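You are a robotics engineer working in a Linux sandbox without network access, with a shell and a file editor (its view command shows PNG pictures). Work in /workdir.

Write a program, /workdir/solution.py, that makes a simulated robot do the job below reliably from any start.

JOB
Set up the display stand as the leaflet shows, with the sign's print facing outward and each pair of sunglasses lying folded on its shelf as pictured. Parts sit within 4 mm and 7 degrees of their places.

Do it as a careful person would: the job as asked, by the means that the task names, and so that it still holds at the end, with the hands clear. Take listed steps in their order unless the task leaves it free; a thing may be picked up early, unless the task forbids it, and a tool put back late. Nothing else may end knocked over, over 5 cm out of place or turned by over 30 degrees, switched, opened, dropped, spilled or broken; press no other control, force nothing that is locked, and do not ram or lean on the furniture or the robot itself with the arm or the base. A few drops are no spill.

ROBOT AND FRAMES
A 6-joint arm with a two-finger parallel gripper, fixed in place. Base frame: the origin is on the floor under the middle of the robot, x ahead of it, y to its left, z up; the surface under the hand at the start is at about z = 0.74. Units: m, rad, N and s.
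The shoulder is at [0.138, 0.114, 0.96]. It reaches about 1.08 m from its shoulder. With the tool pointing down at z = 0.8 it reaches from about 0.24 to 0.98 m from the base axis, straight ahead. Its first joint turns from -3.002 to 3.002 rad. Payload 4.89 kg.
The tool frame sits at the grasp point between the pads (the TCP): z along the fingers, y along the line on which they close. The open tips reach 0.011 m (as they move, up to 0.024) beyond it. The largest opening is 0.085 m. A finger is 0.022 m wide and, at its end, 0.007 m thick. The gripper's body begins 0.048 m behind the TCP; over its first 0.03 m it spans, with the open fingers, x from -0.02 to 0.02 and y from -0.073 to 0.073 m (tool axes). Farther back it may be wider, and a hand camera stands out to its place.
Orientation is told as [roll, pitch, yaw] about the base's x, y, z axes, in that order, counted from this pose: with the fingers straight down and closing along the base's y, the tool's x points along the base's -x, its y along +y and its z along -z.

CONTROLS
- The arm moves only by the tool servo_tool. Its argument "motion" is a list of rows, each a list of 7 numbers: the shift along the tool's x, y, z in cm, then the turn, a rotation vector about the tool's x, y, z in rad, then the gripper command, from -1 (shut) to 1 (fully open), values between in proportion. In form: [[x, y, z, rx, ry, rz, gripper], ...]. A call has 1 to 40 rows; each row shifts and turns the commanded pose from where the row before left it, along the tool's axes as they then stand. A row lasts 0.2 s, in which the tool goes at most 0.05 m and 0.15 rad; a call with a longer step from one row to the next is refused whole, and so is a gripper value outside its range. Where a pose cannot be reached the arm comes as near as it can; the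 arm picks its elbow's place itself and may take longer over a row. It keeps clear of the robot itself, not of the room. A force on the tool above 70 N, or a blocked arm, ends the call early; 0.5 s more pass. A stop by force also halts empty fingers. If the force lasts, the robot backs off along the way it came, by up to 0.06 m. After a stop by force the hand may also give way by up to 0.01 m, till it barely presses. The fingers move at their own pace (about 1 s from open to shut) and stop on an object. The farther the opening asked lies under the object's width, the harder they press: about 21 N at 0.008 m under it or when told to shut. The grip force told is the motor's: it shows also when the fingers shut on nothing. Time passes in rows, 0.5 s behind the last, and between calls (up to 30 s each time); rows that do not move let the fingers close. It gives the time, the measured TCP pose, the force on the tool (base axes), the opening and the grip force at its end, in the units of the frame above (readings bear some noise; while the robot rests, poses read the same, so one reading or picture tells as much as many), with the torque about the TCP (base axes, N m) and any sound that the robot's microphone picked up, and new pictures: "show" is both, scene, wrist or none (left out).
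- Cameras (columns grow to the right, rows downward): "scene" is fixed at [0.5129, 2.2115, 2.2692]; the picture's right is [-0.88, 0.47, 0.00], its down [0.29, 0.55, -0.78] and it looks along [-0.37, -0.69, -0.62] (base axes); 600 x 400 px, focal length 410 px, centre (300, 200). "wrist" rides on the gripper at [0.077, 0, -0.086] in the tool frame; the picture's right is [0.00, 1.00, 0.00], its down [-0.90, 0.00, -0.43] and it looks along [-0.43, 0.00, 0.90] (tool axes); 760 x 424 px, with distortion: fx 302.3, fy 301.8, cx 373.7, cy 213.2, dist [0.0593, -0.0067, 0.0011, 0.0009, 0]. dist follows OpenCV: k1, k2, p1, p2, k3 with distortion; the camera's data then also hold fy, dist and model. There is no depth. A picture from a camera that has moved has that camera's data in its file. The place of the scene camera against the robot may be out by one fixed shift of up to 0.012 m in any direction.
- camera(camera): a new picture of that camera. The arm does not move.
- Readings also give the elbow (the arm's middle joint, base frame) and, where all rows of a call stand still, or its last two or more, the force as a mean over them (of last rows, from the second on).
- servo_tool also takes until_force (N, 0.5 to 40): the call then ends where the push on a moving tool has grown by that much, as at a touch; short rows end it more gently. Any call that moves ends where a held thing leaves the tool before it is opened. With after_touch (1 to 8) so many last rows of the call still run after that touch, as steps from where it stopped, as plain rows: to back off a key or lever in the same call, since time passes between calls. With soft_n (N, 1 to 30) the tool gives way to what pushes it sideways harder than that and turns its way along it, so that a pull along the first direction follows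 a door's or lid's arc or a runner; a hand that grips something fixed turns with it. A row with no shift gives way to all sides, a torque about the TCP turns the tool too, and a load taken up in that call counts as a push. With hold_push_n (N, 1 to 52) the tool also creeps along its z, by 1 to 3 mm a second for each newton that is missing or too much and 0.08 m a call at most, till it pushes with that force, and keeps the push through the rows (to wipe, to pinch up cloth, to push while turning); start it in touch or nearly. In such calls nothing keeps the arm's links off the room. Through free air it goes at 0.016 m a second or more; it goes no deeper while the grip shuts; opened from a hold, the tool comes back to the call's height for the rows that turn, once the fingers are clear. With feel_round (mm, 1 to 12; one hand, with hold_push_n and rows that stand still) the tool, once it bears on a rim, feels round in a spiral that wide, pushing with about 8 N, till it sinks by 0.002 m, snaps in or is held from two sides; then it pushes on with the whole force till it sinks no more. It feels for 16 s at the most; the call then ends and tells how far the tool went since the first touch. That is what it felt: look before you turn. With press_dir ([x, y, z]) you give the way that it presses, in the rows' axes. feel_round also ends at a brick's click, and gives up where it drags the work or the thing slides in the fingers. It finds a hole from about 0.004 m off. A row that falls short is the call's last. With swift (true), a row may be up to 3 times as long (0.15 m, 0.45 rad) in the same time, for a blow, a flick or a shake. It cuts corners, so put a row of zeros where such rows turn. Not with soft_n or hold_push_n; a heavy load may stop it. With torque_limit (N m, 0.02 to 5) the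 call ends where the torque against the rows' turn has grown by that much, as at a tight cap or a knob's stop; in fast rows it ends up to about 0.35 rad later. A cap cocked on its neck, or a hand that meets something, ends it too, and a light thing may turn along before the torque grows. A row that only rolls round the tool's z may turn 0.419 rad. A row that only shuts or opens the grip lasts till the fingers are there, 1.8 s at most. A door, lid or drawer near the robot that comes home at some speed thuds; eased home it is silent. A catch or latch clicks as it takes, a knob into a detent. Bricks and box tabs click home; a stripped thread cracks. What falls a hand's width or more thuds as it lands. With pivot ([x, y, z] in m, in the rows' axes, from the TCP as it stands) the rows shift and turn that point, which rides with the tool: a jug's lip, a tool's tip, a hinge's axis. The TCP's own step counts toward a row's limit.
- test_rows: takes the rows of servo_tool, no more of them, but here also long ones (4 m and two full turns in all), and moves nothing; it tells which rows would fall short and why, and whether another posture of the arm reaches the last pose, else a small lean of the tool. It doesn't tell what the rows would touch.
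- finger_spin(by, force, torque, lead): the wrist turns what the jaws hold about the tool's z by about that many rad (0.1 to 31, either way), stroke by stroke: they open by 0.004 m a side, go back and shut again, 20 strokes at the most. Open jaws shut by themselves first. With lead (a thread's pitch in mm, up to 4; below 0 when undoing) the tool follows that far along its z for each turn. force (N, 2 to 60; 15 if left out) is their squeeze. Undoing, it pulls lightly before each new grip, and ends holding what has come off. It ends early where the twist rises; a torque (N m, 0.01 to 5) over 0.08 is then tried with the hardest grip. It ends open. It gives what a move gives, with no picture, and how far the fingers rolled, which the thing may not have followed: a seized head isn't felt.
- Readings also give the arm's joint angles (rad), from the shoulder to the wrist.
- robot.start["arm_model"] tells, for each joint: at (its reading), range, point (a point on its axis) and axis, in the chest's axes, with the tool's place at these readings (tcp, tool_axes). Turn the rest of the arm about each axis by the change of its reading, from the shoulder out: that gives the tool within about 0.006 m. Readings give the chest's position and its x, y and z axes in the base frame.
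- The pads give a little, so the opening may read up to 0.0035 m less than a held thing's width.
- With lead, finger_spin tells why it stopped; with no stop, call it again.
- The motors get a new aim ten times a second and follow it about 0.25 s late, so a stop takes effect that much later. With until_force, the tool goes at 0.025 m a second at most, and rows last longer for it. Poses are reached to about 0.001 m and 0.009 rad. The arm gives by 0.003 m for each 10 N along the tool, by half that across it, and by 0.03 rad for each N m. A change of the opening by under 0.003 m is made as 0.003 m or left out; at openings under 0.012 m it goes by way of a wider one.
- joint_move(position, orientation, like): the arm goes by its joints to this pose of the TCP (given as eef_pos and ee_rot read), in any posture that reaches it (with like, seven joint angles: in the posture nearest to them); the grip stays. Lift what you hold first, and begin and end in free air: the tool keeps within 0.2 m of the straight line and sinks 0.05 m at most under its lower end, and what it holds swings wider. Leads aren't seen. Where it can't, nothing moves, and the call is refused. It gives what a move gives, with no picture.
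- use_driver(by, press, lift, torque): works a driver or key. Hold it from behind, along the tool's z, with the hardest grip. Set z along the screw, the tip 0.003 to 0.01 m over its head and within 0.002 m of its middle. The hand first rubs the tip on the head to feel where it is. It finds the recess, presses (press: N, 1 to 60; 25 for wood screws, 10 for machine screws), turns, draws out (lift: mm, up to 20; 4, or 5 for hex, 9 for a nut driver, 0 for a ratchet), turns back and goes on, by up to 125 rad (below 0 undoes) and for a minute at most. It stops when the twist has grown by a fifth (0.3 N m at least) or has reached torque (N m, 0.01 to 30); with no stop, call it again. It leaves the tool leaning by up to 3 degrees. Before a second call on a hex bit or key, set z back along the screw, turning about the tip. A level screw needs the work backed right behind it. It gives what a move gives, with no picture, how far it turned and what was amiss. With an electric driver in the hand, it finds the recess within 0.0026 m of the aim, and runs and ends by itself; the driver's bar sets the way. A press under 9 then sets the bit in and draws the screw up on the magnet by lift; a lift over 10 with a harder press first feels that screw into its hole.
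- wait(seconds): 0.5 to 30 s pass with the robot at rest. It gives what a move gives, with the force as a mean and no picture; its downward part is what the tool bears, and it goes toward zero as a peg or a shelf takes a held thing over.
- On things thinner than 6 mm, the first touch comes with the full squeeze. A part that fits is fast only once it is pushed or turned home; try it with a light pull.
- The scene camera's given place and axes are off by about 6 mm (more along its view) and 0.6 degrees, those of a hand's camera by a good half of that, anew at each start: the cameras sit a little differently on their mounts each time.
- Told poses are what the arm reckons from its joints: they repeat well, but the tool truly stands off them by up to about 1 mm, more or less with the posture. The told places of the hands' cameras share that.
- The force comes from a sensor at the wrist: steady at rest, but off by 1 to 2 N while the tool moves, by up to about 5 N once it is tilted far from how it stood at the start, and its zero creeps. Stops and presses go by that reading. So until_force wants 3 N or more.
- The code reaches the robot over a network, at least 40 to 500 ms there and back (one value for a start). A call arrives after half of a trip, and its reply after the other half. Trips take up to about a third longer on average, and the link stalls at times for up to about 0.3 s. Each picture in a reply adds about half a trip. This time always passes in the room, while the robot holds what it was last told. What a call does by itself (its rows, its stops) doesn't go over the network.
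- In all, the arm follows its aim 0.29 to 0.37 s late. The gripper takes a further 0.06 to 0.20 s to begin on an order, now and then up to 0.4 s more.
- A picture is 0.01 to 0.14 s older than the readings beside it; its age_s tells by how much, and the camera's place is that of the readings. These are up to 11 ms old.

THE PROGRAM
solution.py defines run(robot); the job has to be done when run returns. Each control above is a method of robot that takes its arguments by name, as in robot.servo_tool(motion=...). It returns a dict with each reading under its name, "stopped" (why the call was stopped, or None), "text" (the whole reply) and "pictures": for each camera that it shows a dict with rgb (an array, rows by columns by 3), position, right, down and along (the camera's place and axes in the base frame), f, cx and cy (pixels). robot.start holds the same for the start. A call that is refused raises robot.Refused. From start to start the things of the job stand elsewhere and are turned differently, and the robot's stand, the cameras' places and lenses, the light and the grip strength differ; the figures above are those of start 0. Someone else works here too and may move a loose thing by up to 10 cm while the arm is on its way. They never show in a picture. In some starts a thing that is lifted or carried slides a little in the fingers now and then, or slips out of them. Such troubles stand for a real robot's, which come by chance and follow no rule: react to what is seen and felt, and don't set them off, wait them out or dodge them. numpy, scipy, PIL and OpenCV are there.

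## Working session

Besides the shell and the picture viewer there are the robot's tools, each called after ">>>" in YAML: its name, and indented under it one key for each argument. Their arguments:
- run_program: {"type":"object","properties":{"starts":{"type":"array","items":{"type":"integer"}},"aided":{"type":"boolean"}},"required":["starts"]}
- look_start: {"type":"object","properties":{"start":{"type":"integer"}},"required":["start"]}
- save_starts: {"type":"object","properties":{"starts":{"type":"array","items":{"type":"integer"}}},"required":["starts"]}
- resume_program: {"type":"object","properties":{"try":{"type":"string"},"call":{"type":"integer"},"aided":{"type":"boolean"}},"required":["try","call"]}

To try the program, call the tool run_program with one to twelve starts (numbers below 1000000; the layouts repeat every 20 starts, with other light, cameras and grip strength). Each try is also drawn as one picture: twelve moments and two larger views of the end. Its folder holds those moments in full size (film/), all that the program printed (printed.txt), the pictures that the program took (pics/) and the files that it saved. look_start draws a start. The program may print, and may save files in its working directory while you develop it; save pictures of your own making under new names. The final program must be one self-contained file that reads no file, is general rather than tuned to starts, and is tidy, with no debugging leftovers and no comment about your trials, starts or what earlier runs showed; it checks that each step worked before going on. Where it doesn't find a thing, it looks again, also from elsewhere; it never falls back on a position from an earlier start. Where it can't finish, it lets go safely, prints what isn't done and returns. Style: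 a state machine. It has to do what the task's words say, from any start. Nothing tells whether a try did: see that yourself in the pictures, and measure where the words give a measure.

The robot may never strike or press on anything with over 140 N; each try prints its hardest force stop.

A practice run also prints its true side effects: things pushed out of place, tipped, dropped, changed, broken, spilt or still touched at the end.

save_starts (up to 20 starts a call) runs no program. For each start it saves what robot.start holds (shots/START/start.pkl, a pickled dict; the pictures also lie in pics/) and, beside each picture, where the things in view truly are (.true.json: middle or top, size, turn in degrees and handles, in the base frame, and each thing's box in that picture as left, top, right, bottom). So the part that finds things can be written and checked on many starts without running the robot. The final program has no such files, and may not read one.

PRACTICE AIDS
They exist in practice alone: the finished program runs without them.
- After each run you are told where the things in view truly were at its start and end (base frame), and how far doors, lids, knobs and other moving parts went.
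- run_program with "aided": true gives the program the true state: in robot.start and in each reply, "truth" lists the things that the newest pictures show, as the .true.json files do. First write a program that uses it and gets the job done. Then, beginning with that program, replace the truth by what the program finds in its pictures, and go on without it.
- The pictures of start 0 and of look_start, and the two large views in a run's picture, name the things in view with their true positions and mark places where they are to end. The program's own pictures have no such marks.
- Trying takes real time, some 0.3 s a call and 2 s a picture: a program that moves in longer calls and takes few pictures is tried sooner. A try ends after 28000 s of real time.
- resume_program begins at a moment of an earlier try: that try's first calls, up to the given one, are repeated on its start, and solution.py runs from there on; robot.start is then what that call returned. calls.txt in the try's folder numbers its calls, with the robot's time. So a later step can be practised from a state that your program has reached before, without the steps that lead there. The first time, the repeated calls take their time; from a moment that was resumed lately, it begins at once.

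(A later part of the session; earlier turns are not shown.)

```bash
cd /workdir && cat src/a_geometry.py src/b_vision.py
```

```text
"""Sets up the sunglasses display stand as its leaflet shows."""
import cv2
import numpy as np
from scipy.optimize import least_squares
from scipy.spatial.transform import Rotation

MM = 0.001
DEG = np.pi / 180
UP = np.array([0.0, 0.0, 1.0])


# ---------------------------------------------------------------- geometry

def turn(x=0.0, y=0.0, z=0.0):
    """Rotation matrix of a rotation vector."""
    return Rotation.from_rotvec([x, y, z]).as_matrix()


def rotvec(rot):
    return Rotation.from_matrix(rot).as_rotvec()


def frame(pos=(0, 0, 0), rot=None):
    pose = np.eye(4)
    pose[:3, 3] = pos
    if rot is not None:
        pose[:3, :3] = rot
    return pose


def inverse(pose):
    return frame(-pose[:3, :3].T @ pose[:3, 3], pose[:3, :3].T)


def carry(pose, points):
    """Points of a frame, seen from outside it."""
    return np.asarray(points, float) @ pose[:3, :3].T + pose[:3, 3]


def shifted(pose, by):
    return frame(pose[:3, 3] + by, pose[:3, :3])


def wrap(angle):
    return (angle + np.pi) % (2 * np.pi) - np.pi


def unit(vectors):
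    return vectors / np.maximum(np.linalg.norm(vectors, axis=-1, keepdims=True), 1e-12)


def heading(vector):
    return np.arctan2(vector[1], vector[0])


def gap(a, b):
    """Distance and angle between two poses."""
    return np.linalg.norm(a[:3, 3] - b[:3, 3]), np.linalg.norm(rotvec(a[:3, :3].T @ b[:3, :3]))


def ramp(values, low, high):
    return np.clip((values - low) / (high - low), 0, 1)


class Box:
    """A block between two corners, given in the axes of a pose."""

    def __init__(self, low, high, pose=None):
        self.low, self.high = np.minimum(low, high).astype(float), np.maximum(low, high).astype(float)
        self.pose = np.eye(4) if pose is None else pose

    def at(self, pose):
        return Box(self.low, self.high, pose @ self.pose)

    def grown(self, by):
        return Box(self.low - by, self.high + by, self.pose)

    def corners(self):
        picks = np.array([[i & 1, i >> 1 & 1, i >> 2] for i in range(8)])
        return carry(self.pose, self.low + picks * (self.high - self.low))

    def skin(self, step):
        """Points on the faces."""
        counts = np.ceil((self.high - self.low) / step).astype(int) + 1
        index = np.indices(counts).reshape(3, -1).T
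        index = index[((index == 0) | (index == counts - 1)).any(1)]
        return carry(self.pose, self.low + index / (counts - 1) * (self.high - self.low))

    def distance(self, points):
        """Distance of points from the block, below zero inside it."""
        local = carry(inverse(self.pose), points)
        out = np.maximum(self.low - local, local - self.high)
        return np.linalg.norm(np.maximum(out, 0), axis=-1) + np.minimum(out.max(-1), 0)

    def hides(self, eye, points):
        """Whether the block stands between the eye and each point."""
        back = inverse(self.pose)
        start = carry(back, eye)
        way = carry(back, points) - start
        way[np.abs(way) < 1e-9] = 1e-9
        a, b = (self.low - start) / way, (self.high - start) / way
        enter, leave = np.minimum(a, b).max(-1), np.maximum(a, b).min(-1)
        return (enter < leave) & (enter < 1) & (leave > 0)


def block(x, y, z):
    """A box from its three spans in millimetres."""
    low, high = np.array([x, y, z], float).T * MM
    return Box(low, high)


# ---------------------------------------------------------------- the hand

MAX_OPENING = 0.085
FINGERS_DOWN = np.diag([-1.0, 1.0, -1.0])
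CAMERA_MOUNT = frame([0.0768, 0, -0.086], turn(y=-25.43 * DEG) @ turn(z=np.pi / 2))


def tool_pose(reply):
    return frame(reply["eef_pos"], Rotation.from_euler("xyz", reply["ee_rot"]).as_matrix() @ FINGERS_DOWN)


def tip_reach(opening):
    """How far the fingertips stand beyond the tool's frame; the fingers swing on links."""
    return np.sqrt(0.05715 ** 2 - (opening / 2 - 0.0054) ** 2) - 0.0325


def finger_boxes(opening):
    """Pads, finger backs and links, in the tool's frame."""
    tip, pad = tip_reach(opening) / MM, opening / 2 / MM
    boxes = []
    for side in (1, -1):
        boxes += [block((-11, 11), (side * pad, side * (pad + 8)), (tip - 38, tip)),
                  block((-8, 8), (side * pad, side * (pad + 15)), (tip - 38, tip - 7)),
                  block((-15, 15), (side * (pad + 1), side * (pad + 24)), (tip - 52, tip - 30)),
                  block((-20, 20), (side * max(pad - 8, 3), side * max(pad + 28, 48)), (-48, tip - 42))]
    return boxes


PALM_BOXES = [block((-20, 20), (-73, 73), (-78, -48)), block((-42, 42), (-73, 73), (-150, -78))]
CAMERA_BOX = block((40, 105), (-50, 50), (-135, -70))
# ---------------------------------------------------------------- pictures

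class Camera:
    """What is learnt about the hand's camera: its seat on the hand and its colour cast."""

    def __init__(self):
        self.mount = CAMERA_MOUNT
        self.cast = np.zeros(2)
        self.level = 135.0

    def balance(self, views):
        """Takes the table top, the commonest near-grey that is not warm, as neutral."""
        tint = np.concatenate([view.tint()[::4, ::4][view.img[::4, ::4].min(2) > 60] for view in views])
        counts, edges = np.histogramdd(tint, bins=40, range=[(-0.3, 0.1), (-0.25, 0.2)])
        peak = np.unravel_index(cv2.GaussianBlur(counts, (0, 0), 1.5).argmax(), counts.shape)
        self.cast = np.array([(edge[i] + edge[i + 1]) / 2 for edge, i in zip(edges, peak)])
        for view in views:
            view.cues.clear()


class View:
    """A picture of the hand's camera with the pose that it was taken from."""

    def __init__(self, camera, reply):
        picture = reply["pictures"]["wrist"]
        self.camera = camera
        self.tool = tool_pose(reply)
        self.img = cv2.GaussianBlur(np.asarray(picture["rgb"], np.float32), (0, 0), 0.7)
        self.focal = np.array([picture["f"], picture.get("fy", picture["f"])])
        self.centre = np.array([picture["cx"], picture["cy"]])
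        self.dist = np.array(picture.get("dist", np.zeros(5)), float)
        self.size = np.array(self.img.shape[1::-1])
        self.opening = min(reply["grip_width"], MAX_OPENING)
        self.hand = [box.at(self.tool) for box in finger_boxes(self.opening)]
        self.cues = {}

    @property
    def eye(self):
        return carry(self.tool, self.camera.mount[:3, 3])

    def project(self, points, mount=None):
        local = carry(inverse(self.tool @ (self.camera.mount if mount is None else mount)), points)
        depth = np.maximum(local[..., 2], 1e-3)
        x, y = np.clip(local[..., 0] / depth, -2, 2), np.clip(local[..., 1] / depth, -2, 2)
        k1, k2, p1, p2, k3 = self.dist
        r2 = x * x + y * y
        gain = 1 + r2 * (k1 + r2 * (k2 + r2 * k3))
        bent = [x * gain + 2 * p1 * x * y + p2 * (r2 + 2 * x * x), y * gain + p1 * (r2 + 2 * y * y) + 2 * p2 * x * y]
        return np.stack(bent, -1) * self.focal + self.centre

    def sees(self, points, blocks=()):
        """Whether each point lies in the picture and behind neither the hand nor one of the blocks."""
        pixels = self.project(points)
        seen = ((pixels > 4) & (pixels < self.size - 5)).all(-1)
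        for box in [box.grown(0.7 * MM) for box in self.hand] + list(blocks):
            seen &= ~box.hides(self.eye, points)
        return seen

    @staticmethod
    def sample(image, pixels):
        pixels = pixels.astype(np.float32)
        return cv2.remap(image, pixels[..., 0], pixels[..., 1], cv2.INTER_LINEAR)

    def tint(self):
        logs = np.log(self.img + 6)
        return logs[..., [0, 2]] - logs[..., 1:2]

    def beside(self, boxes):
        """A mask of the pixels that show neither the hand nor one of the boxes."""
        free = np.ones(self.img.shape[:2], np.float32)
        for box in self.hand + list(boxes):
            points = box.grown(1.5 * MM).skin(0.015)
            pixels = self.project(points)
            pixels = pixels[(np.abs(pixels - self.centre) < 2 * self.focal).all(1)]
            if len(pixels):
                cv2.fillConvexPoly(free, cv2.convexHull(pixels.astype(np.int32)), 0)
        return free

    def cue(self, name):
        """How much each pixel looks like the named stuff, from 0 to 1; "not ..." gives the rest."""
        if name.startswith("not "):
            return 1 - self.cue(name[4:])
        if not self.cues:
            self._find_cues()
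        return self.cues[name]

    def _find_cues(self):
        red, blue = np.moveaxis(self.tint() - self.camera.cast, 2, 0)
        grey = self.img.mean(2)
        table = (np.abs(red) < 0.04) & (np.abs(blue) < 0.06) & (grey > 60) & (grey < 200)
        level = np.percentile(grey[table], 70) if table.mean() > 0.03 else self.camera.level
        light, brightest = grey / level, self.img.max(2) / level
        cues = {
            "dark": ramp(brightest, 0.62, 0.42),
            "black": ramp(cv2.erode(brightest, np.ones((4, 4), np.uint8)), 0.75, 0.5),
            "white": ramp(light, 1.12, 1.28) * ramp(red - blue, 0.23, 0.15),
            "walnut": ramp(red, 0.12, 0.2) * ramp(light, 1.25, 1.05) * ramp(blue, -0.8, -0.6),
            "yellow": ramp(blue, -0.55, -0.85) * ramp(red, 0.0, 0.1),
            "pink": ramp(red, 0.2, 0.32) * ramp(blue + 0.2 * red, 0.05, 0.15) * ramp(brightest, 0.6, 0.8),
            "teal": ramp(red, -0.2, -0.45),
        }
        self.cues = {name: cue.astype(np.float32) for name, cue in cues.items()}


# ---------------------------------------------------------------- fitting outlines

ANY, BRIGHTER, DARKER = np.zeros(3), np.ones(3), -np.ones(3)


class Edges:
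    """Points on a thing's edges, each with the edge's way, the two faces that meet there and its shade.

    The shade is the colour by which the thing differs from what lies beyond the edge, or ANY.
    An outline edge counts only where the thing ends against the background, any other while its first face shows.
    """

    FIELDS = ("points", "ways", "faces", "others", "shades", "outline")

    def __init__(self, points, ways, faces, others, shades=ANY, outline=False):
        self.points = np.asarray(points, float)
        self.ways, self.faces, self.others, self.shades = (
            np.broadcast_to(unit(np.asarray(v, float)), self.points.shape) for v in (ways, faces, others, shades))
        self.outline = np.broadcast_to(outline, len(self.points))

    def __add__(self, other):
        return Edges(*(np.concatenate([getattr(self, f), getattr(other, f)]) for f in self.FIELDS))

    def at(self, pose):
        turned = (vectors @ pose[:3, :3].T for vectors in (self.ways, self.faces, self.others))
        return Edges(carry(pose, self.points), *turned, self.shades, self.outline)

    def only(self, keep):
        return Edges(*(getattr(self, f)[keep] for f in self.FIELDS))


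class Trace:
    """The contrast that one view shows across each visible edge point of a posed thing.

    Offsets count in pixels, or close up in the grain of the models.
    """

    STEP = 0.5
    GRAIN = 0.5 * MM

    def __init__(self, view, edges, pose, blocks, reach):
        rot = pose[:3, :3]
        points = carry(pose, edges.points)
        sight = unit(view.eye - points)
        first, second = ((sight * (normals @ rot.T)).sum(1) for normals in (edges.faces, edges.others))
        keep = np.where(edges.outline, first * second < 0, first > 0.1)
        keep &= np.abs((sight * (edges.ways @ rot.T)).sum(1)) < 0.985
        self.in_front = int(keep.sum())
        keep[keep] = view.sees(points[keep], blocks)
        self.view, self.edges, self.points = view, edges.only(keep), points[keep]
        self.count = len(self.points)
        if not self.count:
            return
        self.pixels = view.project(self.points)
        along = unit(view.project(self.points + self.edges.ways @ rot.T * 1e-4) - self.pixels)
        outward = np.where(self.edges.outline[:, None], self.edges.faces + self.edges.others, self.edges.others)
        outward = view.project(self.points + outward @ rot.T * 1e-4) - self.pixels
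        self.across = along[:, ::-1] * [1, -1]
        self.across *= np.where((self.across * outward).sum(1) < 0, -1, 1)[:, None]
        self.scale = np.maximum(1, self.GRAIN * view.focal[0] / np.linalg.norm(self.points - view.eye, axis=1))
        self._read(along, reach)

    def _read(self, along, reach):
        steps = np.arange(-reach - 1, reach + 1.01, self.STEP)
        line = self.pixels[:, None] + steps[:, None] * (self.across * self.scale[:, None])[:, None]
        colour = np.mean([self.view.sample(self.view.img, line + k * along[:, None]) for k in (-1.5, 0, 1.5)], 0)
        drop = colour[:, :-2] - colour[:, 2:]
        shades = self.edges.shades[:, None]
        size = np.where(shades.any(2), np.maximum((drop * shades).sum(2), 0), np.linalg.norm(drop, axis=2)) / np.sqrt(3)
        strongest = cv2.dilate(size, np.ones((1, 13), np.uint8))
        self.steps = steps[1:-1]
        self.contrast = ramp(size, 1.5, 9) * (size / (strongest + 1e-6)) ** 2
        before, after = np.roll(size, 1, 1), np.roll(size, -1, 1)
        peaks = (size > before) & (size >= after)
        peaks[:, [0, -1]] = False
        self.peak_weight = self.contrast * peaks
        self.peak_at = self.steps + self.STEP * peaks * (after - before) / (2 * (2 * size - before - after) + 1e-9)

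    def offsets(self, points, mount=None):
        """How far across the edges these points show from the traced ones."""
        return ((self.view.project(points, mount) - self.pixels) * self.across).sum(1) / self.scale

    def slopes(self, moves):
        return np.stack([self.offsets(self.points + move * 1e-4) for move in moves], 1) / 1e-4

    def match(self, expected, width):
        """The offset of the likeliest edge near each expected offset, and how far to trust it."""
        odds = self.peak_weight * np.exp(-0.5 * ((self.peak_at - expected[:, None]) / width) ** 2)
        total = odds.sum(1)
        return (odds * self.peak_at).sum(1) / (total + 1e-9), total / (total + 0.25)

    def hits(self):
        return (self.peak_weight * (np.abs(self.peak_at) < 1.2)).max(1) > 0.3


class Fit:
    """A pose with the share of its edges that the pictures confirm, and the share that they show."""

    def __init__(self, pose, quality=0.0, shown=0.0, spread=None):
        self.pose, self.quality, self.shown, self.spread = pose, quality, shown, spread


def best_shift(traces, slopes, rng):
    """Searches the moves, in units of their leeway, for the one that lays most edges on contrast."""
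    contrast = np.concatenate([trace.contrast for trace in traces]).astype(np.float32)
    steps, rows = traces[0].steps, np.arange(len(contrast))
    mean, spread = np.zeros(slopes.shape[1]), np.eye(slopes.shape[1])
    for blur in (4, 3, 2, 1.5, 1):
        smooth = cv2.GaussianBlur(contrast, (25, 1), blur)
        tries = rng.multivariate_normal(mean, spread, 500)
        tries[0] = mean
        index = np.clip(np.rint((tries @ slopes.T - steps[0]) / Trace.STEP), 0, len(steps) - 1).astype(int)
        scores = smooth[rows, index].mean(1) * np.exp(-0.015 * (tries ** 2).sum(1))
        elite = tries[np.argsort(-scores)[:20]]
        mean = elite[:5].mean(0)
        spread = np.atleast_2d(np.cov(elite.T)) * 1.5 + 1e-4 * np.eye(len(mean))
    return mean


def fit_pose(edges, pose, views, leeway, blocks=(), own=(), axes=np.eye(3), about=None):
    """Moves a pose onto the pictures' edges.

    The leeway is three shifts (mm) and three turns (degrees) in the given axes. Blocks stand in the room and may
    hide edges; so may the thing's own boxes, which move with it.
    """
    leeway = np.array(leeway) * np.repeat([MM, DEG], 3)
    free = np.nonzero(leeway)[0]
    about = pose[:3, 3] if about is None else about
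    rng = np.random.default_rng(0)
    state, spread = np.zeros(len(free)), np.zeros(6)

    def posed():
        step = np.zeros(6)
        step[free] = state * leeway[free]
        return frame(about + axes @ step[:3], turn(*axes @ step[3:])) @ frame(-about) @ pose

    def read(reach):
        now = posed()
        traces = [Trace(view, edges, now, [*blocks, *(box.at(now) for box in own)], reach) for view in views]
        return [trace for trace in traces if trace.count], max(trace.count / max(trace.in_front, 1) for trace in traces)

    for widths, reach in (((), 30), ((2, 1.5, 1, 1), 8), ((1, 0.8, 0.7, 0.7), 5)):
        traces, _ = read(reach)
        if sum(trace.count for trace in traces) < 12:
            return Fit(pose)
        slopes = [trace.slopes([axes[:, i] if i < 3 else np.cross(axes[:, i - 3], trace.points - about)
                                for i in free]) * leeway[free] for trace in traces]
        every = np.concatenate(slopes)
        step = np.zeros(len(free)) if widths else best_shift(traces, every, rng)
        for width in widths:
            found, trust = np.concatenate([trace.match(s @ step, width) for trace, s in zip(traces, slopes)], 1)
            weighted = every.T * trust * min(1, 40 / len(every))
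            stiffness = weighted @ every / 0.25 + np.eye(len(free))
            step = np.linalg.solve(stiffness, weighted @ found / 0.25 - state)
            spread[free] = np.sqrt(np.diag(np.linalg.inv(stiffness))) * leeway[free]
        state = state + step
    traces, shown = read(5)
    if not traces:
        return Fit(pose)
    return Fit(posed(), np.concatenate([trace.hits() for trace in traces]).mean(), shown, spread)


def calibrate(camera, edges, views, poses):
    """Finds the camera's seat from views of one level thing, each with its own fit; gives the thing's Fit."""
    start, first = camera.mount, frame(poses[-1][:3, 3], turn(z=heading(poses[-1][:, 0])))
    state = np.zeros(10)
    doubt = np.repeat([8 * MM, 0.8 * DEG], 3)

    def unpack(x):
        return start @ frame(x[:3], turn(*x[3:6])), frame(first[:3, 3] + x[6:9], turn(z=x[9]) @ first[:3, :3])

    for width in (1.5, 1.5, 1, 0.7):
        traces = [trace for trace in (Trace(v, edges, p, (), 6) for v, p in zip(views, poses)) if trace.count]
        matches = [trace.match(np.zeros(trace.count), width) for trace in traces]

        def misses(x):
            mount, pose = unpack(x)
            return np.concatenate([x[:6] / doubt] + [
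                np.sqrt(trust) * (trace.offsets(carry(pose, trace.edges.points), mount) - found)
                for trace, (found, trust) in zip(traces, matches)])

        state = least_squares(misses, state, x_scale=1e-3, loss="soft_l1").x
        camera.mount, pose = unpack(state)
        poses = [pose] * len(views)
    traces = [Trace(view, edges, pose, (), 5) for view in views]
    return Fit(pose, min(trace.hits().mean() for trace in traces if trace.count), 1.0)


# ---------------------------------------------------------------- searching for things

class Chart:
    """A patch of the room seen from above: the views' cues, laid onto level planes."""

    def __init__(self, views, middle, radius, cell):
        self.views, self.cell = views, cell
        self.pad = int(0.25 / cell)
        self.size = 2 * int(radius / cell) + 1
        steps = (np.arange(self.size + 2 * self.pad) - self.size // 2 - self.pad) * cell
        self.xs, self.ys = middle[0] + steps, middle[1] + steps
        self.pixels = {}
        self.ignore(())

    def ignore(self, boxes):
        """Leaves out the pixels that these boxes account for."""
        self.free = [view.beside(boxes) for view in self.views]
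        self.layers = {}

    def layer(self, cue, level):
        """The views' mean cue on the plane at so many cells' height; 0.4 where no view shows it."""
        if level not in self.pixels:
            x, y = np.meshgrid(self.xs[::4], self.ys[::4], indexing="ij")
            plane = np.stack([x, y, np.full_like(x, level * self.cell)], -1)
            index = np.stack(np.meshgrid(*[np.arange(len(self.xs)) / 4] * 2), -1)
            self.pixels[level] = [View.sample(view.project(plane).astype(np.float32), index) for view in self.views]
        if (cue, level) not in self.layers:
            total, seen = 0.2, 0.5
            for view, free, pixels in zip(self.views, self.free, self.pixels[level]):
                total = total + View.sample(view.cue(cue) * free, pixels)
                seen = seen + View.sample(free, pixels)
            self.layers[cue, level] = total / seen
        return self.layers[cue, level]

    def score(self, marks, pose):
        """For each cell, how well a thing of this height and turn would suit the cues there."""
        result = np.ones((self.size, self.size), np.float32)
        for cue, points in marks:
            total = np.zeros_like(result)
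            spots = carry(pose, points) / self.cell
            for (i, j), level in zip(np.rint(spots[:, :2]).astype(int) + self.pad, np.rint(spots[:, 2] / 2) * 2):
                total += self.layer(cue, level)[i:i + self.size, j:j + self.size]
            result *= total / len(points)
        return result ** (1 / len(marks))

    def search(self, marks, rests, count):
        """The best few places for a thing that lies in one of the given rests: [(score, pose)]."""
        best, which = np.zeros((self.size, self.size), np.float32), np.zeros((self.size, self.size), int)
        for number, rest in enumerate(rests):
            score = self.score(marks, rest)
            which[score > best] = number
            best = np.maximum(best, score)
        found, apart = [], int(0.015 / self.cell)
        for _ in range(count):
            i, j = np.unravel_index(best.argmax(), best.shape)
            place = [self.xs[i + self.pad], self.ys[j + self.pad], 0]
            found.append((float(best[i, j]), shifted(rests[which[i, j]], place)))
            best[max(i - apart, 0):i + apart + 1, max(j - apart, 0):j + apart + 1] = 0
        return found
```

```bash
cd /workdir && cat src/c_models.py src/d_arm.py
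```

```text
# ---------------------------------------------------------------- the parts

TABLE = 0.74
TRAY_FLOOR = 0.745


def spots(xs, ys, zs):
    """A grid of points, from millimetres."""
    return np.array([[x, y, z] for x in xs for y in ys for z in zs], float) * MM


def loop_edges(corners, step, hollow=False, shade=ANY):
    """The upper edge of a wall that runs anticlockwise through the corners (millimetres)."""
    corners = np.asarray(corners, float) * MM
    points, ways = [], []
    for a, b in zip(corners, np.roll(corners, -1, 0)):
        count = max(1, round(np.linalg.norm(b - a) / step))
        points += [a + (b - a) * (i + 0.5) / count for i in range(count)]
        ways += [unit(b - a)] * count
    return Edges(points, ways, UP, unit(np.cross(ways, UP)) * (-1 if hollow else 1), shade)


def rounded(corners):
    """A closed line with twice the corners, on a smooth curve through the given ones."""
    ahead, beyond, behind = (np.roll(corners, step, 0) for step in (-1, -2, 1))
    return np.stack([corners, (9 * (corners + ahead) - beyond - behind) / 16], 1).reshape(-1, 3)


def oblong(x, y, z, length, width, radius=0):
    """Corners of a level oblong, which may be rounded."""
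    corners = []
    for quarter, (i, j) in enumerate(((1, 1), (-1, 1), (-1, -1), (1, -1))):
        for angle in (np.linspace(0, 1, 4 if radius else 1) + quarter) * np.pi / 2:
            corners.append([x + i * (length / 2 - radius) + radius * np.cos(angle),
                            y + j * (width / 2 - radius) + radius * np.sin(angle), z])
    return corners


def box_edges(box, counts, shade=ANY, bevel=0.0):
    """The outline of a block, with so many points on each edge along x, y and z; its upright ends may be bevelled."""
    parts, size = [], box.high - box.low
    for axis, count in enumerate(counts):
        a, b = (axis + 1) % 3, (axis + 2) % 3
        for i in (-1, 1):
            for j in (-1, 1):
                points = np.tile((box.low + box.high) / 2, (count, 1))
                points[:, axis] += np.linspace(-1, 1, count) * max(size[axis] / 2 - 2 * MM, 0.5 * MM)
                points[:, [a, b]] += (size[[a, b]] - bevel * (axis != 2)) * [i / 2, j / 2]
                parts.append(Edges(points, np.eye(3)[axis], i * np.eye(3)[a], j * np.eye(3)[b], shade, True))
    return sum(parts[1:], parts[0])


def spins(height, twins, step, lean=np.eye(3)):
    """Poses at one height for all turns about the vertical that differ for a thing with so many like sides."""
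    return [frame([0, 0, height], turn(z=angle) @ lean) for angle in np.arange(0, 2 * np.pi / twins - 1e-6, step)]


class Grip:
    """A way to take a part: the tool's pose in the part's frame, and the openings before, on and after it."""

    def __init__(self, tips, rot, width, opening, release, cost=0.0):
        self.width, self.opening, self.release = width * MM, opening * MM, release * MM
        self.pose = frame(np.array(tips) * MM - rot[:, 2] * tip_reach(self.width), rot)
        self.cost = cost

    def squared(self, hold):
        """A part's pose in the tool's frame after the pads have centred it and turned it flat against them."""
        pitch = rotvec(hold[:3, :3] @ self.pose[:3, :3])[1]
        rot = turn(y=pitch) @ self.pose[:3, :3].T
        return frame(carry(hold, self.pose[:3, 3]) * [1, 0, 1] - rot @ self.pose[:3, 3], rot)


def from_above(count):
    return [turn(z=2 * np.pi * i / count) @ FINGERS_DOWN for i in range(count)]


class Part:
    """A thing on the table. Its frame lies in its middle, with z up as it stands in the display.

    It rides with its holder, which is the hand, the base, or None while it lies loose. Twins counts the turns about
    z that leave it the same, depth is how far it sinks into its seat, and slack is how far it may lie from where
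    it is expected once the fingers have shut (millimetres and degrees, in the tool's axes).
    """

    twins = 1
    depth = 0
    slack = (0.6, 0.5, 0.6, 0.5, 0.6, 0.6)
    holder = None
    local = None

    @property
    def pose(self):
        return self.local if self.holder is None else self.holder.pose @ self.local

    def put(self, pose, holder=None):
        self.holder, self.local = holder, pose if holder is None else inverse(holder.pose) @ pose

    def solids(self):
        return [] if self.local is None else [box.at(self.pose) for box in self.boxes]

    def alike(self, pose):
        """The poses in which the part looks as it does in this one."""
        return [pose @ frame(rot=turn(z=2 * np.pi * i / self.twins)) for i in range(self.twins)]


class Base(Part):
    name = "base"
    HOLES = {"short": (-56, -50), "medium": (56, 4), "tall": (-56, 58)}
    SLOT = (66, -62)
    TOP = 14

    def __init__(self):
        self.boxes = [block((-110, 110), (-90, 90), (-14, 14))]
        self.edges = loop_edges(oblong(0, 0, self.TOP, 219.5, 179.5, 12), 12 * MM)
        self.edges += loop_edges(oblong(*self.SLOT, self.TOP, 71.5, 6.2), 6 * MM, True, BRIGHTER)
        for hole in self.HOLES.values():
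            self.edges += loop_edges(oblong(*hole, self.TOP, 13, 13), 4 * MM, True, BRIGHTER)
        around = np.concatenate([spots((-122, 122), range(-75, 76, 30), [-6]),
                                 spots(range(-90, 91, 30), (-102, 102), [-6])])
        holes = np.concatenate([spots([x], [y], [self.TOP]) for x, y in self.HOLES.values()]
                               + [spots((40, 66, 92), [self.SLOT[1]], [self.TOP])])
        self.marks = [("walnut", spots((-100, -70, -30, 10, 40, 70, 100), (-80, -30, 25, 80), [self.TOP])),
                      ("not walnut", around), ("dark", holes)]
        self.rests = spins(TABLE + self.TOP * MM, 1, 4 * DEG)


class Leaflet(Part):
    """The leaflet is a tent card; its frame lies in the middle of the front's lower edge."""

    name = "leaflet"

    def __init__(self):
        lean = frame(rot=turn(x=-26.8 * DEG))
        self.boxes = [block((-212, 212), (-2, 30), (0, 297)).at(lean), block((-212, 212), (110, 200), (0, 240))]
        margin = np.concatenate([spots(range(-200, 201, 40), [0], [8]), spots((-202, 202), [0], range(30, 151, 30))])
        self.marks = [("white", carry(lean, margin)), ("not white", spots(range(-200, 201, 40), [-12], [0])),
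                      ("not white", carry(lean, spots((-224, 224), [0], range(0, 121, 30))))]
        self.rests = spins(TABLE, 1, 3 * DEG)


class Post(Part):
    twins = 4
    depth = 20 * MM

    def __init__(self, base, size, length):
        self.name, self.base, self.top = size + " post", base, length / 2
        top = self.top
        self.place = frame(np.array([*base.HOLES[size], base.TOP + top]) * MM - UP * self.depth)
        self.boxes = [block((-6, 6), (-6, 6), (-top, top))]
        self.edges = box_edges(self.boxes[0], (5, 5, 8 + length // 20), bevel=0.6 * MM)
        self.edges += loop_edges(oblong(0, 0, top - 0.3, 11.4, 11.4), 4 * MM)
        self.marks = [("yellow", spots([0], [0], np.linspace(24 - top, top - 3, 6))),
                      ("yellow", spots([0], [0], (top - 11, top - 3))),
                      ("not yellow", spots([0], [0], (top + 18, top + 26))),
                      ("not yellow", spots((-14, 14), (-14, 14), (top - 4, 24 - top)))]
        self.rests = spins(TRAY_FLOOR + top * MM, 4, 30 * DEG)
        self.grips = [Grip((0, 0, max(top - 33, 27 - top)), rot, 12, 44, 34) for rot in from_above(4)]

    def seat(self):
        return self.base.pose @ self.place


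class Sign(Part):
    """The print is on the face towards -y."""

    name = "sign"
    depth = 20 * MM
    slack = (0.8, 0.5, 0.6, 0.5, 1, 1.5)

    def __init__(self, base):
        self.base = base
        self.place = frame(np.array([*base.SLOT, base.TOP + 31]) * MM - UP * self.depth)
        self.boxes = [block((-35, 35), (-2.5, 2.5), (-31, 31))]
        self.edges = box_edges(self.boxes[0], (14, 2, 14), DARKER)
        face = spots((-28, -14, 0, 14, 28), [0], (-10, 2, 14, 26))
        self.marks = [("black", face), ("black", face), ("not black", spots((-47, 47), [0], (-10, 10, 28))),
                      ("not black", spots((-25, 0, 25), (-30, 30), (-10, 28)))]
        self.rests = spins(TRAY_FLOOR + 31 * MM, 2, 7.5 * DEG)
        self.grips = [Grip((0, 0, 1), turn(z=side * np.pi / 2) @ FINGERS_DOWN, 70, 85, 82, cost)
                      for side, cost in ((1, 0), (-1, 1))]

    def seat(self):
        return self.base.pose @ self.place

    @staticmethod
    def print_shown(pose, views, blocks=()):
        """How much brighter than the blank plate the lines of print look, for a sign in this pose."""
        gains = [0.0]
        for view in views:
            lines = [carry(pose, spots(range(-26, 27, 2), [-2.5], heights)) for heights in ((27, 17, 15), (-5, -8, -11))]
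            seen = view.sees(lines[0], blocks) & view.sees(lines[1], blocks)
            if unit(view.eye - pose[:3, 3]) @ pose[:3, 1] < -0.2 and seen.mean() > 0.3:
                ink, blank = (view.sample(view.img, view.project(line[seen])[None]).mean() for line in lines)
                gains.append(np.log((ink + 6) / (blank + 6)))
        return max(gains)


class Shelf(Part):
    twins = 2
    depth = 14 * MM

    def __init__(self, post):
        self.name, self.post = "shelf for the " + post.name, post
        self.boxes = [block((-79, 79), (-24, 24), (4, 11)), block((-9, 9), (-9, 9), (-11, 4))]
        self.edges = box_edges(self.boxes[0], (18, 12, 1), BRIGHTER)
        self.marks = [("white", spots((-70, -45, -15, 15, 45, 70), (-16, 0, 16), [11])),
                      ("not white", spots((-88, 88), (-16, 0, 16), [11])),
                      ("not white", spots(range(-70, 71, 28), (-33, 33), [11]))]
        self.rests = spins(TRAY_FLOOR + 11 * MM, 2, 4 * DEG)
        self.grips = [Grip((x, 0, z), rot, 48, opening, 62, abs(x) / 30 + cost) for rot in from_above(2)
                      for x in (0, -20, 20, -40, 40) for z, opening, cost in ((-3, 66, 0), (-3, 57, 0.3), (2, 56, 0.8))]

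    def seat(self):
        return frame(carry(self.post.pose, UP * (self.post.top - 4) * MM), self.post.base.pose[:3, :3])


class Glasses(Part):
    """Folded, lenses up, the brow towards +y. A model is the outline of one lens and the heights below and above."""

    SLIM = ([[62.7, 1, -0.2], [63.8, 9.2, 2.4], [58.4, 17, 5.9], [45.8, 17.9, 7.8], [36, 18.9, 9], [26.8, 16.8, 8.9],
             [16.6, 14.9, 8.6], [9.3, 8.9, 6.6], [10.8, 1, 4], [13.5, -5.7, 1.8], [17.9, -11.9, -0.2],
             [25.2, -17.7, -2.2], [36, -18.1, -3], [46.9, -17.7, -3.9], [58.2, -14.9, -4.5], [63.1, -7, -2.8]], 18, 11)
    BOLD = ([[59.8, 1, 2.2], [60.2, 8.2, 4.3], [57.2, 16.2, 7.7], [45.1, 16.6, 10.7], [36, 17.9, 12.3],
             [27.3, 16, 12.1], [17.7, 14.1, 11.2], [9.5, 8.9, 8.5], [9, 1, 6], [12, -6.1, 4], [16.3, -13.1, 2.1],
             [24, -19.8, 0.1], [36, -19, 0], [48, -19.8, -2], [56, -13.3, -1.6], [58.3, -5.6, 0.4]], 20, 12)
    SHADES = {"yellow": (0.55, 0.35, -0.75), "teal": (-0.8, 0.45, 0.45), "pink": (0.85, -0.5, -0.05)}
    FORWARD = 4.4
    slack = (1.5, 1.5, 1.5, 3, 3, 2)

    def __init__(self, shelf, colour, model):
        lens, self.below, above = model
        self.name, self.shelf = colour + " sunglasses", shelf
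        self.boxes = [block((-72, 72), (-21, 21), (-self.below, above))]
        lens = rounded(np.array(lens))
        left, right = (loop_edges(outline, 10 * MM, True, self.SHADES[colour])
                       for outline in (lens, (lens * [-1, 1, 1])[::-1]))
        self.edges = left + right
        rim = self.edges.points - self.edges.others * 1.5 * MM
        self.marks = [(colour, np.concatenate([rim[::4], spots((-68, 68), [13], [0]), spots([0], [7], [8])])),
                      ("dark", (self.edges.points + self.edges.others * 7 * MM)[::4]),
                      ("not " + colour, spots((-36, 36), [0], [4]))]
        self.rests = spins(TRAY_FLOOR + self.below * MM, 1, 5 * DEG)
        self.grips = [Grip((x, 0, 7 - self.below), rot, 41, 60, 56, float(x * rot[0, 0] < 0))
                      for x in (-36, 36) for rot in from_above(2)]

    def seat(self):
        level = frame(self.shelf.pose[:3, 3], self.shelf.post.base.pose[:3, :3])
        return level @ frame(np.array([0, -self.FORWARD, 8 + self.below]) * MM)
# ---------------------------------------------------------------- the arm

WRIST_RANGE = 2.95


def pan(position):
    """About where the first joint stands with the tool over this place."""
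    ahead, left = position[0] - 0.06, position[1]
    return np.arctan2(left, ahead) - np.arcsin(min(1.0, 0.134 / np.hypot(ahead, left)))


def tool_angles(pose):
    """Roll, pitch and yaw of a tool pose, the yaw counted on the side that the wrist can reach."""
    angles = Rotation.from_matrix(pose[:3, :3] @ FINGERS_DOWN).as_euler("xyz")
    middle = pan(pose[:3, 3])
    angles[2] = middle + wrap(angles[2] - middle)
    return angles


def wrist_turn(pose):
    return abs(tool_angles(pose)[2] - pan(pose[:3, 3]))


def between(start, end, shares, first=None):
    """Tool poses at these shares of the straight way from one pose to another."""
    first, last = tool_angles(start) if first is None else first, tool_angles(end)
    return [frame(start[:3, 3] + (end - start)[:3, 3] * share,
                  Rotation.from_euler("xyz", first + (last - first) * share).as_matrix() @ FINGERS_DOWN)
            for share in shares]


def viewpoint(target, distance, yaw, tilt):
    """The tool pose from which the camera looks at a point, tilted so far from straight down."""
    rot = turn(z=yaw) @ turn(y=25.4 * DEG - tilt) @ FINGERS_DOWN
    return frame(target - rot @ carry(CAMERA_MOUNT, UP * distance), rot)


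class Arm:
    """Moves the tool. Rows add up on the commanded pose, which the rounded readings only scatter about."""

    def __init__(self, robot):
        self.robot, self.reading = robot, robot.start
        self.camera = Camera()
        self.command = 1.0
        self.aim, self.samples = self.pose, 1

    @property
    def pose(self):
        return tool_pose(self.reading)

    @property
    def opening(self):
        return min(self.reading["grip_width"], MAX_OPENING)

    def send(self, rows, **options):
        """Runs rows of shifts (m) and turns; tells whether they ran to their end."""
        for first in range(0, len(rows), 40):
            some = np.array(rows[first:first + 40], float)
            motion = [[*(row[:3] * 100).tolist(), *row[3:].tolist(), self.command] for row in some]
            self.reading = self.robot.servo_tool(motion=motion, **options)
            for row in some:
                self.aim = self.aim @ frame(row[:3], turn(*row[3:]))
            done = not self.reading["stopped"] and "out of reach" not in self.reading["text"]
            distance, angle = gap(self.aim, self.pose)
            if not done or distance > 3 * MM or angle > 1.2 * DEG:
                self.aim, self.samples = self.pose, 1
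            elif some.any():
                self.samples = min(self.samples + 1, 4)
                off = inverse(self.aim) @ self.pose
                self.aim = self.aim @ frame(off[:3, 3] / self.samples, turn(*rotvec(off[:3, :3]) / self.samples))
            if not done:
                return False
        return True

    def move(self, *poses, speed=0.2, **options):
        """Goes through the poses in straight lines, easing in and out of each."""
        rows, here = [], self.aim
        angles = tool_angles(here)
        joints = self.reading["joint angles"]
        angles[2] = joints[0] - joints[6] + wrap(angles[2] - joints[0] + joints[6])
        for pose in poses:
            steps = max(gap(here, pose)[0] / (0.2 * speed), np.linalg.norm(tool_angles(pose) - angles) / 0.14)
            pace = np.ones(max(1, int(np.ceil(steps))))
            if steps > 1 and speed > 0.05:
                pace = np.concatenate([[0.3, 0.7], pace[1:], [0.7, 0.3]])
            for ahead in between(here, pose, np.cumsum(pace) / pace.sum(), angles):
                step = inverse(here) @ ahead
                rows.append([*step[:3, 3], *rotvec(step[:3, :3])])
                here = ahead
            angles = tool_angles(here)
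        return self.send(rows, **options)

    def rise(self, height, speed=0.1, **options):
        return self.move(shifted(self.aim, UP * height), speed=speed, **options)

    def set_opening(self, width):
        command = float(np.clip(2 * width / MAX_OPENING - 1, -1, 1))
        if command != self.command:
            self.command = command
            self.send([np.zeros(6)])

    def look(self):
        self.send([np.zeros(6)], show="wrist")
        return View(self.camera, self.reading)
```

```bash
cd /workdir && cat src/e_job.py
```

```text
# ---------------------------------------------------------------- the job

class Hand:
    """The room that the hand takes at some opening, as points in the tool's frame."""

    def __init__(self, opening):
        self.fingers = np.concatenate([box.skin(5 * MM) for box in finger_boxes(opening)])
        self.body = np.concatenate([box.skin(12 * MM) for box in PALM_BOXES + [CAMERA_BOX]])


def clearance(points, solids):
    return min((box.distance(points).min() for box in solids), default=1.0)


class Job:
    """The state machine: each state is a method that gives the next one."""

    ATTEMPTS = 5

    def __init__(self, robot):
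        self.arm = Arm(robot)
        self.base, self.leaflet = Base(), Leaflet()
        self.posts = [Post(self.base, size, length) for size, length in (("short", 50), ("medium", 85), ("tall", 120))]
        self.sign = Sign(self.base)
        self.shelves = [Shelf(post) for post in self.posts]
        self.glasses = [Glasses(shelf, colour, model) for shelf, colour, model in zip(
            self.shelves, ("yellow", "teal", "pink"), (Glasses.SLIM, Glasses.BOLD, Glasses.SLIM))]
        self.parts = self.posts + [self.sign] + self.shelves + self.glasses
        self.part = self.grip = self.twin = self.hold = self.view = None
        self.tries = {}
        self.hands = {}

    def run(self):
        state = self.find_base
        while state:
            state = state()

    # ------------------------------------------------------------ shared skills

    def may_try(self, what, limit):
        self.tries[what] = self.tries.get(what, 0) + 1
        return self.tries[what] <= limit

    def hand(self, opening):
        key = round(opening / MM)
        if key not in self.hands:
            self.hands[key] = Hand(key * MM)
        return self.hands[key]

    def solids(self, *but):
        return [box for part in [self.base, self.leaflet] + self.parts if part not in but for box in part.solids()]

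    def held(self):
        return next((part for part in self.parts if part.holder is self.arm), None)

    def travel(self, target, speed=0.2):
        """Goes to a pose, up and over whatever is in the way."""
        start, load, hand = self.arm.aim, self.held(), self.hand(self.arm.opening)
        points = [hand.fingers[::3], hand.body]
        if load:
            points += [box.at(load.local).skin(6 * MM) for box in load.boxes]
        points, solids = np.concatenate(points), self.solids(load)
        height = max(start[2, 3], target[2, 3])
        while True:
            rise, over = (shifted(pose, UP * (height - pose[2, 3])) for pose in (start, target))
            swept = np.concatenate([carry(pose, points) for pose in between(rise, over, np.linspace(0, 1, 14))])
            if height > 1.15 or min(clearance(swept, solids), swept[:, 2].min() - TABLE - 0.025) > 0.015:
                break
            height += 0.015
        return self.arm.move(*[pose for pose in (rise, over) if gap(pose, start)[0] > 2 * MM
                               and gap(pose, target)[0] > 2 * MM], target, speed=speed)

    def view_from(self, pose):
        self.travel(pose)
        return self.arm.look()

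    def blocks(self, part, pose):
        """What may hide a part's edges: the other parts, and the holder that it stands in."""
        blocks = [box.grown(1.5 * MM) for box in self.solids(part, self.base, self.leaflet)]
        if isinstance(part, (Post, Sign)) and part.holder is not self.arm:
            blocks.append(Box([-0.06, -0.06, 0], [0.06, 0.06, TABLE + 0.029], frame([*pose[:2, 3], 0])))
        return blocks

    def refit(self, part, views, leeway, pose=None, **options):
        pose = part.pose if pose is None else pose
        return fit_pose(part.edges, pose, views, leeway, self.blocks(part, pose), **options)

    def sweep(self):
        """Pictures of the table on both sides of the base."""
        middle = heading(self.base.pose[:3, 3])
        views = []
        self.arm.set_opening(MAX_OPENING)
        for side, radius in zip(np.linspace(-40, 40, 7) * DEG + middle, (0.68, 0.57) * 4):
            target = np.array([radius * np.cos(side), radius * np.sin(side), TABLE])
            views.append(self.view_from(viewpoint(target, 0.49, side, 15 * DEG)))
        return views

    def best_fits(self, part, chart, count=5):
        """Fits of the chart's likeliest places for a part, the best first."""
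        fits = []
        for score, pose in chart.search(part.marks, part.rests, count):
            if score > 0.62:
                turns = (0, 30, 60) if isinstance(part, Post) else (0,)
                fit = max((self.refit(part, chart.views, (5, 5, 0.5, 0, 0, 8), pose @ frame(rot=turn(z=angle * DEG)))
                           for angle in turns), key=lambda fit: fit.quality)
                fits.append((score * fit.quality, fit))
        return [fit for merit, fit in sorted(fits, key=lambda pair: -pair[0]) if merit > 0.45]

    def plan(self, part):
        """The best grip on a loose part, the seat's twin that goes with it, and what they cost."""
        solids, choices = self.solids(part), []
        support = [getattr(part, "post", None), getattr(part, "shelf", None)]
        beside = self.solids(part, *support)

        def cost(pose, opening, solids):
            hand = self.hand(opening)
            room = min(clearance(carry(pose, hand.fingers), solids), clearance(carry(pose, hand.body), solids) - 5 * MM)
            return 3 * ramp(room, 5 * MM, 0) + 20 * (room < 0) + 0.2 * wrist_turn(pose) + 50 * (wrist_turn(pose) > WRIST_RANGE)

        for grip in part.grips:
            pick = cost(part.pose @ grip.pose, grip.opening, solids) + grip.cost
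            choices += [(pick + cost(seat @ grip.pose, grip.release, beside), grip, twin)
                        for twin, seat in enumerate(part.alike(part.seat()))]
        return min(choices, key=lambda choice: choice[0])

    def goal(self):
        return self.part.alike(self.part.seat())[self.twin]

    def holding(self):
        return abs(self.arm.opening - self.grip.width) < max(2.5 * MM, 0.12 * self.grip.width)

    def refit_held(self, view):
        """Finds how the part lies between the fingers; it is taken to have slid only where the picture says so."""
        part, tool = self.part, self.arm.pose
        options = {"axes": tool[:3, :3], "about": carry(tool, UP * 5 * MM)}
        fit = self.refit(part, [view], part.slack, tool @ self.hold, **options)
        note("held", part, fit, tool, old=tool @ self.hold)
        if fit.quality < 0.85:
            starts = [tool @ frame([0, 0, drop * MM], turn(y=pitch * DEG)) @ self.hold
                      for drop in (0, 10) for pitch in (0, -10, 10, -20, 20)]
            leeway = np.maximum(part.slack, (3, 0, 5, 0, 6, 0))
            slid = max((self.refit(part, [view], leeway, pose, **options) for pose in starts), key=lambda f: f.quality)
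            note("  wide", part, slid, tool, old=tool @ self.hold)
            if slid.quality > max(fit.quality + 0.12, 0.7):
                fit, self.hold = slid, inverse(tool) @ slid.pose
        if fit.quality > 0.5:
            part.put(fit.pose, self.arm)
        return fit.quality > 0.5

    def refit_stand(self, views, pose=None, leeway=(3, 3, 0.3, 0, 0, 2)):
        """Fits the base together with what is mounted on it."""
        base = self.base
        mounted = [part for part in self.parts if part.holder is base]
        edges = sum((part.edges.at(part.local) for part in mounted), base.edges)
        own = [box.at(part.local) for part in mounted for box in part.boxes if part not in self.glasses] + base.boxes
        own = [box.grown(-0.7 * MM) for box in own]
        own += [Box(part.boxes[0].low, part.boxes[0].high * [1, 1, -0.5], part.local) for part in mounted if part in self.glasses]
        blocks = [box.grown(2 * MM) for box in self.solids(base, self.leaflet, *mounted)]
        fit = fit_pose(edges, base.pose if pose is None else pose, views, leeway, blocks, own)
        note("stand", base, fit)
        if fit.quality > 0.65:
            base.put(fit.pose)
        return fit.quality > 0.65

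    # ------------------------------------------------------------ states

    def find_base(self):
        """Looks round from the start until the base shows."""
        start = shifted(self.arm.pose, UP * max(0.0, 1.1 - self.arm.pose[2, 3]))
        self.arm.move(start)
        views = []
        for angle in (0, -70, -140, 70):
            self.arm.move(frame(start[:3, 3], turn(z=angle * DEG) @ start[:3, :3]))
            views.append(self.arm.look())
            self.arm.camera.balance(views)
            for score, pose in Chart(views, start[:3, 3], 0.55, 4 * MM).search(self.base.marks, self.base.rests, 4):
                fit = self.refit(self.base, views, (10, 10, 6, 0.5, 0.5, 4), pose)
                if fit.quality > 0.85 and fit.shown > 0.5:
                    self.base.put(fit.pose)
                    return self.learn_camera
        return self.give_up

    def learn_camera(self):
        """Surveys the table, then learns the camera's seat from views all round the base."""
        if not self.may_try("camera", 3):
            return self.give_up
        camera, base = self.arm.camera, self.base
        camera.mount = CAMERA_MOUNT
        views = self.sweep()
        camera.balance(views)
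        chart = Chart(views, base.pose[:3, 3], 0.55, 4 * MM)
        self.leaflet.put(chart.search(self.leaflet.marks, self.leaflet.rests, 1)[0][1])
        base.put(chart.search(base.marks, base.rests, 1)[0][1])
        top = carry(base.pose, UP * base.TOP * MM)
        for yaw, tilt, distance in ((90, 25, 0.27), (0, 30, 0.25), (0, 0, 0.3), (-90, 25, 0.27), (-160, 10, 0.27)):
            views.append(self.view_from(viewpoint(top, distance, heading(top) + yaw * DEG, tilt * DEG)))
        fits = [self.refit(base, [view], (10, 10, 6, 0.5, 0.5, 4)) for view in views]
        good = [i for i, fit in enumerate(fits) if fit.quality > 0.7 and fit.shown > 0.4]
        if len(views) - 5 not in good[-5:-4]:
            return self.learn_camera
        fit = calibrate(camera, base.edges, [views[i] for i in good], [fits[i].pose for i in good])
        note("calibrated", base, fit)
        if fit.quality < 0.7:
            return self.learn_camera
        base.put(fit.pose)
        return self.take_stock(views)

    def survey(self):
        if not self.may_try("survey", 12):
            return self.give_up
        return self.take_stock(self.sweep())

    def take_stock(self, views):
        """Finds all loose parts in these views."""
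        loose = [part for part in self.glasses + self.shelves + [self.sign] + self.posts[::-1] if part.holder is None]
        for part in loose:
            part.put(None)
        chart = Chart(views, self.base.pose[:3, 3], 0.55, 4 * MM)
        for part in loose:
            chart.ignore([box.grown(4 * MM) for box in self.solids(self.base, *([] if part in self.shelves else self.shelves))])
            for fit in self.best_fits(part, chart)[:1]:
                part.put(fit.pose)
                note("found", part, fit)
        if self.sign in loose and self.sign.pose is not None:
            self.sign.put(max((self.sign.pose @ frame(rot=turn(z=angle)) for angle in (0, np.pi)),
                              key=lambda pose: self.sign.print_shown(pose, views)))
        return self.choose

    def choose(self):
        """Takes up the leaflet's next step."""
        self.part = next((part for part in self.parts if part.holder is not self.base), None)
        if self.part is None:
            return self.park
        if self.part in self.shelves:
            found = [shelf.pose for shelf in self.shelves if shelf.holder is None and shelf.pose is not None]
            waiting, orders = [shelf for shelf in self.shelves if shelf.holder is None], []
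            for first in range(len(found)):
                order = found[first:] + found[:first] + [None] * 3
                for shelf, pose in zip(waiting, order):
                    shelf.put(pose)
                orders.append((self.plan(self.part)[0], order))
            for shelf, pose in zip(waiting, min(orders, key=lambda pair: pair[0])[1] if orders else ()):
                shelf.put(pose)
        if self.part.pose is None:
            return self.survey
        return self.approach if self.may_try(self.part.name, self.ATTEMPTS) else self.give_up

    def approach(self):
        """Looks at the part from over its grip until the picture agrees with where it is taken to be."""
        part = self.part
        for _ in range(4):
            _, self.grip, self.twin = self.plan(part)
            self.arm.set_opening(self.grip.opening)
            self.view = self.view_from(shifted(part.pose @ self.grip.pose, UP * 0.085))
            fit = self.refit(part, [self.view], (4, 4, 0.5, 0, 0, 8))
            note("near", part, fit, extra=part.print_shown(fit.pose, [self.view]) if part is self.sign else "")
            if fit.quality < 0.65:
                return self.survey
            distance, angle = gap(part.pose, fit.pose)
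            part.put(fit.pose)
            if distance < 5 * MM and angle < 5 * DEG:
                return self.grasp
        return self.survey

    def grasp(self):
        """Comes down round the part, shuts the fingers and lifts it out."""
        arm, part = self.arm, self.part
        pick = part.pose @ self.grip.pose
        if not arm.move(shifted(pick, UP * 0.05), pick, speed=0.025, until_force=6):
            note("bumped", part, extra=arm.reading["text"])
            arm.rise(0.07)
            return self.choose
        view = arm.look()
        fit = self.refit(part, [self.view, view], (2, 2, 1.5, 0, 0, 3))
        note("between", part, fit)
        if fit.quality < 0.65:
            arm.rise(0.07)
            return self.choose
        part.put(fit.pose)
        if gap(pick, part.pose @ self.grip.pose)[0] > 0.7 * MM or gap(pick, part.pose @ self.grip.pose)[1] > DEG:
            arm.move(part.pose @ self.grip.pose, speed=0.02)
        arm.set_opening(0)
        note("gripped", part, extra=(arm.opening, arm.reading["finger_force"], arm.reading["ft_force"]))
        if not self.holding():
            arm.set_opening(self.grip.opening)
            arm.rise(0.07)
            return self.choose
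        self.hold = self.grip.squared(inverse(arm.pose) @ part.pose)
        part.put(arm.pose @ self.hold, arm)
        arm.rise(0.034, speed=0.04)
        if not self.holding():
            return self.lost
        self.refit_held(arm.look())
        return self.bring

    def bring(self):
        """Carries the part over its seat and lines it up there."""
        arm, part = self.arm, self.part
        self.travel(shifted(self.goal(), UP * (part.depth + 0.025)) @ inverse(part.local), speed=0.15)
        if not self.holding():
            return self.lost
        view = arm.look()
        if not (self.refit_held(view) and self.refit_stand([view])):
            return self.give_up
        return self.insert

    def insert(self):
        """Lowers the part into its seat by feel."""
        arm, part = self.arm, self.part
        home = self.goal() @ inverse(part.local)
        foot = carry(part.local, UP * min(box.low[2] for box in part.boxes))
        arm.move(shifted(home, UP * (part.depth + 5 * MM)), speed=0.025, until_force=6)
        note("lined", part, extra=((carry(arm.pose, foot) - carry(home, foot)) / MM).round(1))
        short, feels = np.inf, 0
        while feels < 3:
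            before = short
            arm.move(shifted(home, -UP * 6 * MM), speed=0.008, until_force=4 if part in self.glasses else 9)
            if not self.holding():
                return self.lost
            short = arm.pose[2, 3] - home[2, 3]
            note("down", part, extra=(round(short / MM, 1), arm.reading["ft_force"], bool(arm.reading["stopped"])))
            if short < 2.5 * MM:
                return self.release
            if before - short < 1 * MM:
                feels += 1
                if part.depth:
                    arm.send([np.zeros(6)] * 4, hold_push_n=10, feel_round=3)
                    note("felt", part, extra=(arm.reading.get("the tool went since the first touch"), bool(arm.reading["stopped"])))
                    home[:2, 3] = arm.pose[:2, 3]
        return self.release

    def release(self):
        """Lets go, draws back and looks at how the part sits."""
        arm, part = self.arm, self.part
        part.put(part.pose)
        arm.set_opening(self.grip.release)
        arm.rise(0.085)
        view = arm.look()
        self.refit_stand([view])
        goal = self.goal()
        if isinstance(part, Post):
            fit = self.refit(part, [view], (0.3, 0.3, 0.5, 1.5, 1.5, 2), goal,
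                             about=carry(goal, UP * (10 - part.top) * MM))
        else:
            fit = self.refit(part, [view], (2, 2, 0.7, 1.5, 1.5, 2), goal)
        note("placed", part, fit, goal, old=goal)
        if fit.quality < 0.6:
            return self.give_up
        part.put(fit.pose, self.base)
        return self.choose

    def lost(self):
        note("LOST", self.part, extra=self.arm.reading["text"])
        self.part.put(None)
        self.arm.rise(0.08)
        return self.survey

    def give_up(self):
        print("Not done:", ", ".join(part.name for part in self.parts if part.holder is not self.base))
        return self.park

    def park(self):
        self.arm.move(shifted(self.arm.pose, UP * max(0.0, 1.05 - self.arm.pose[2, 3])))


def run(robot):
    Job(robot).run()
```

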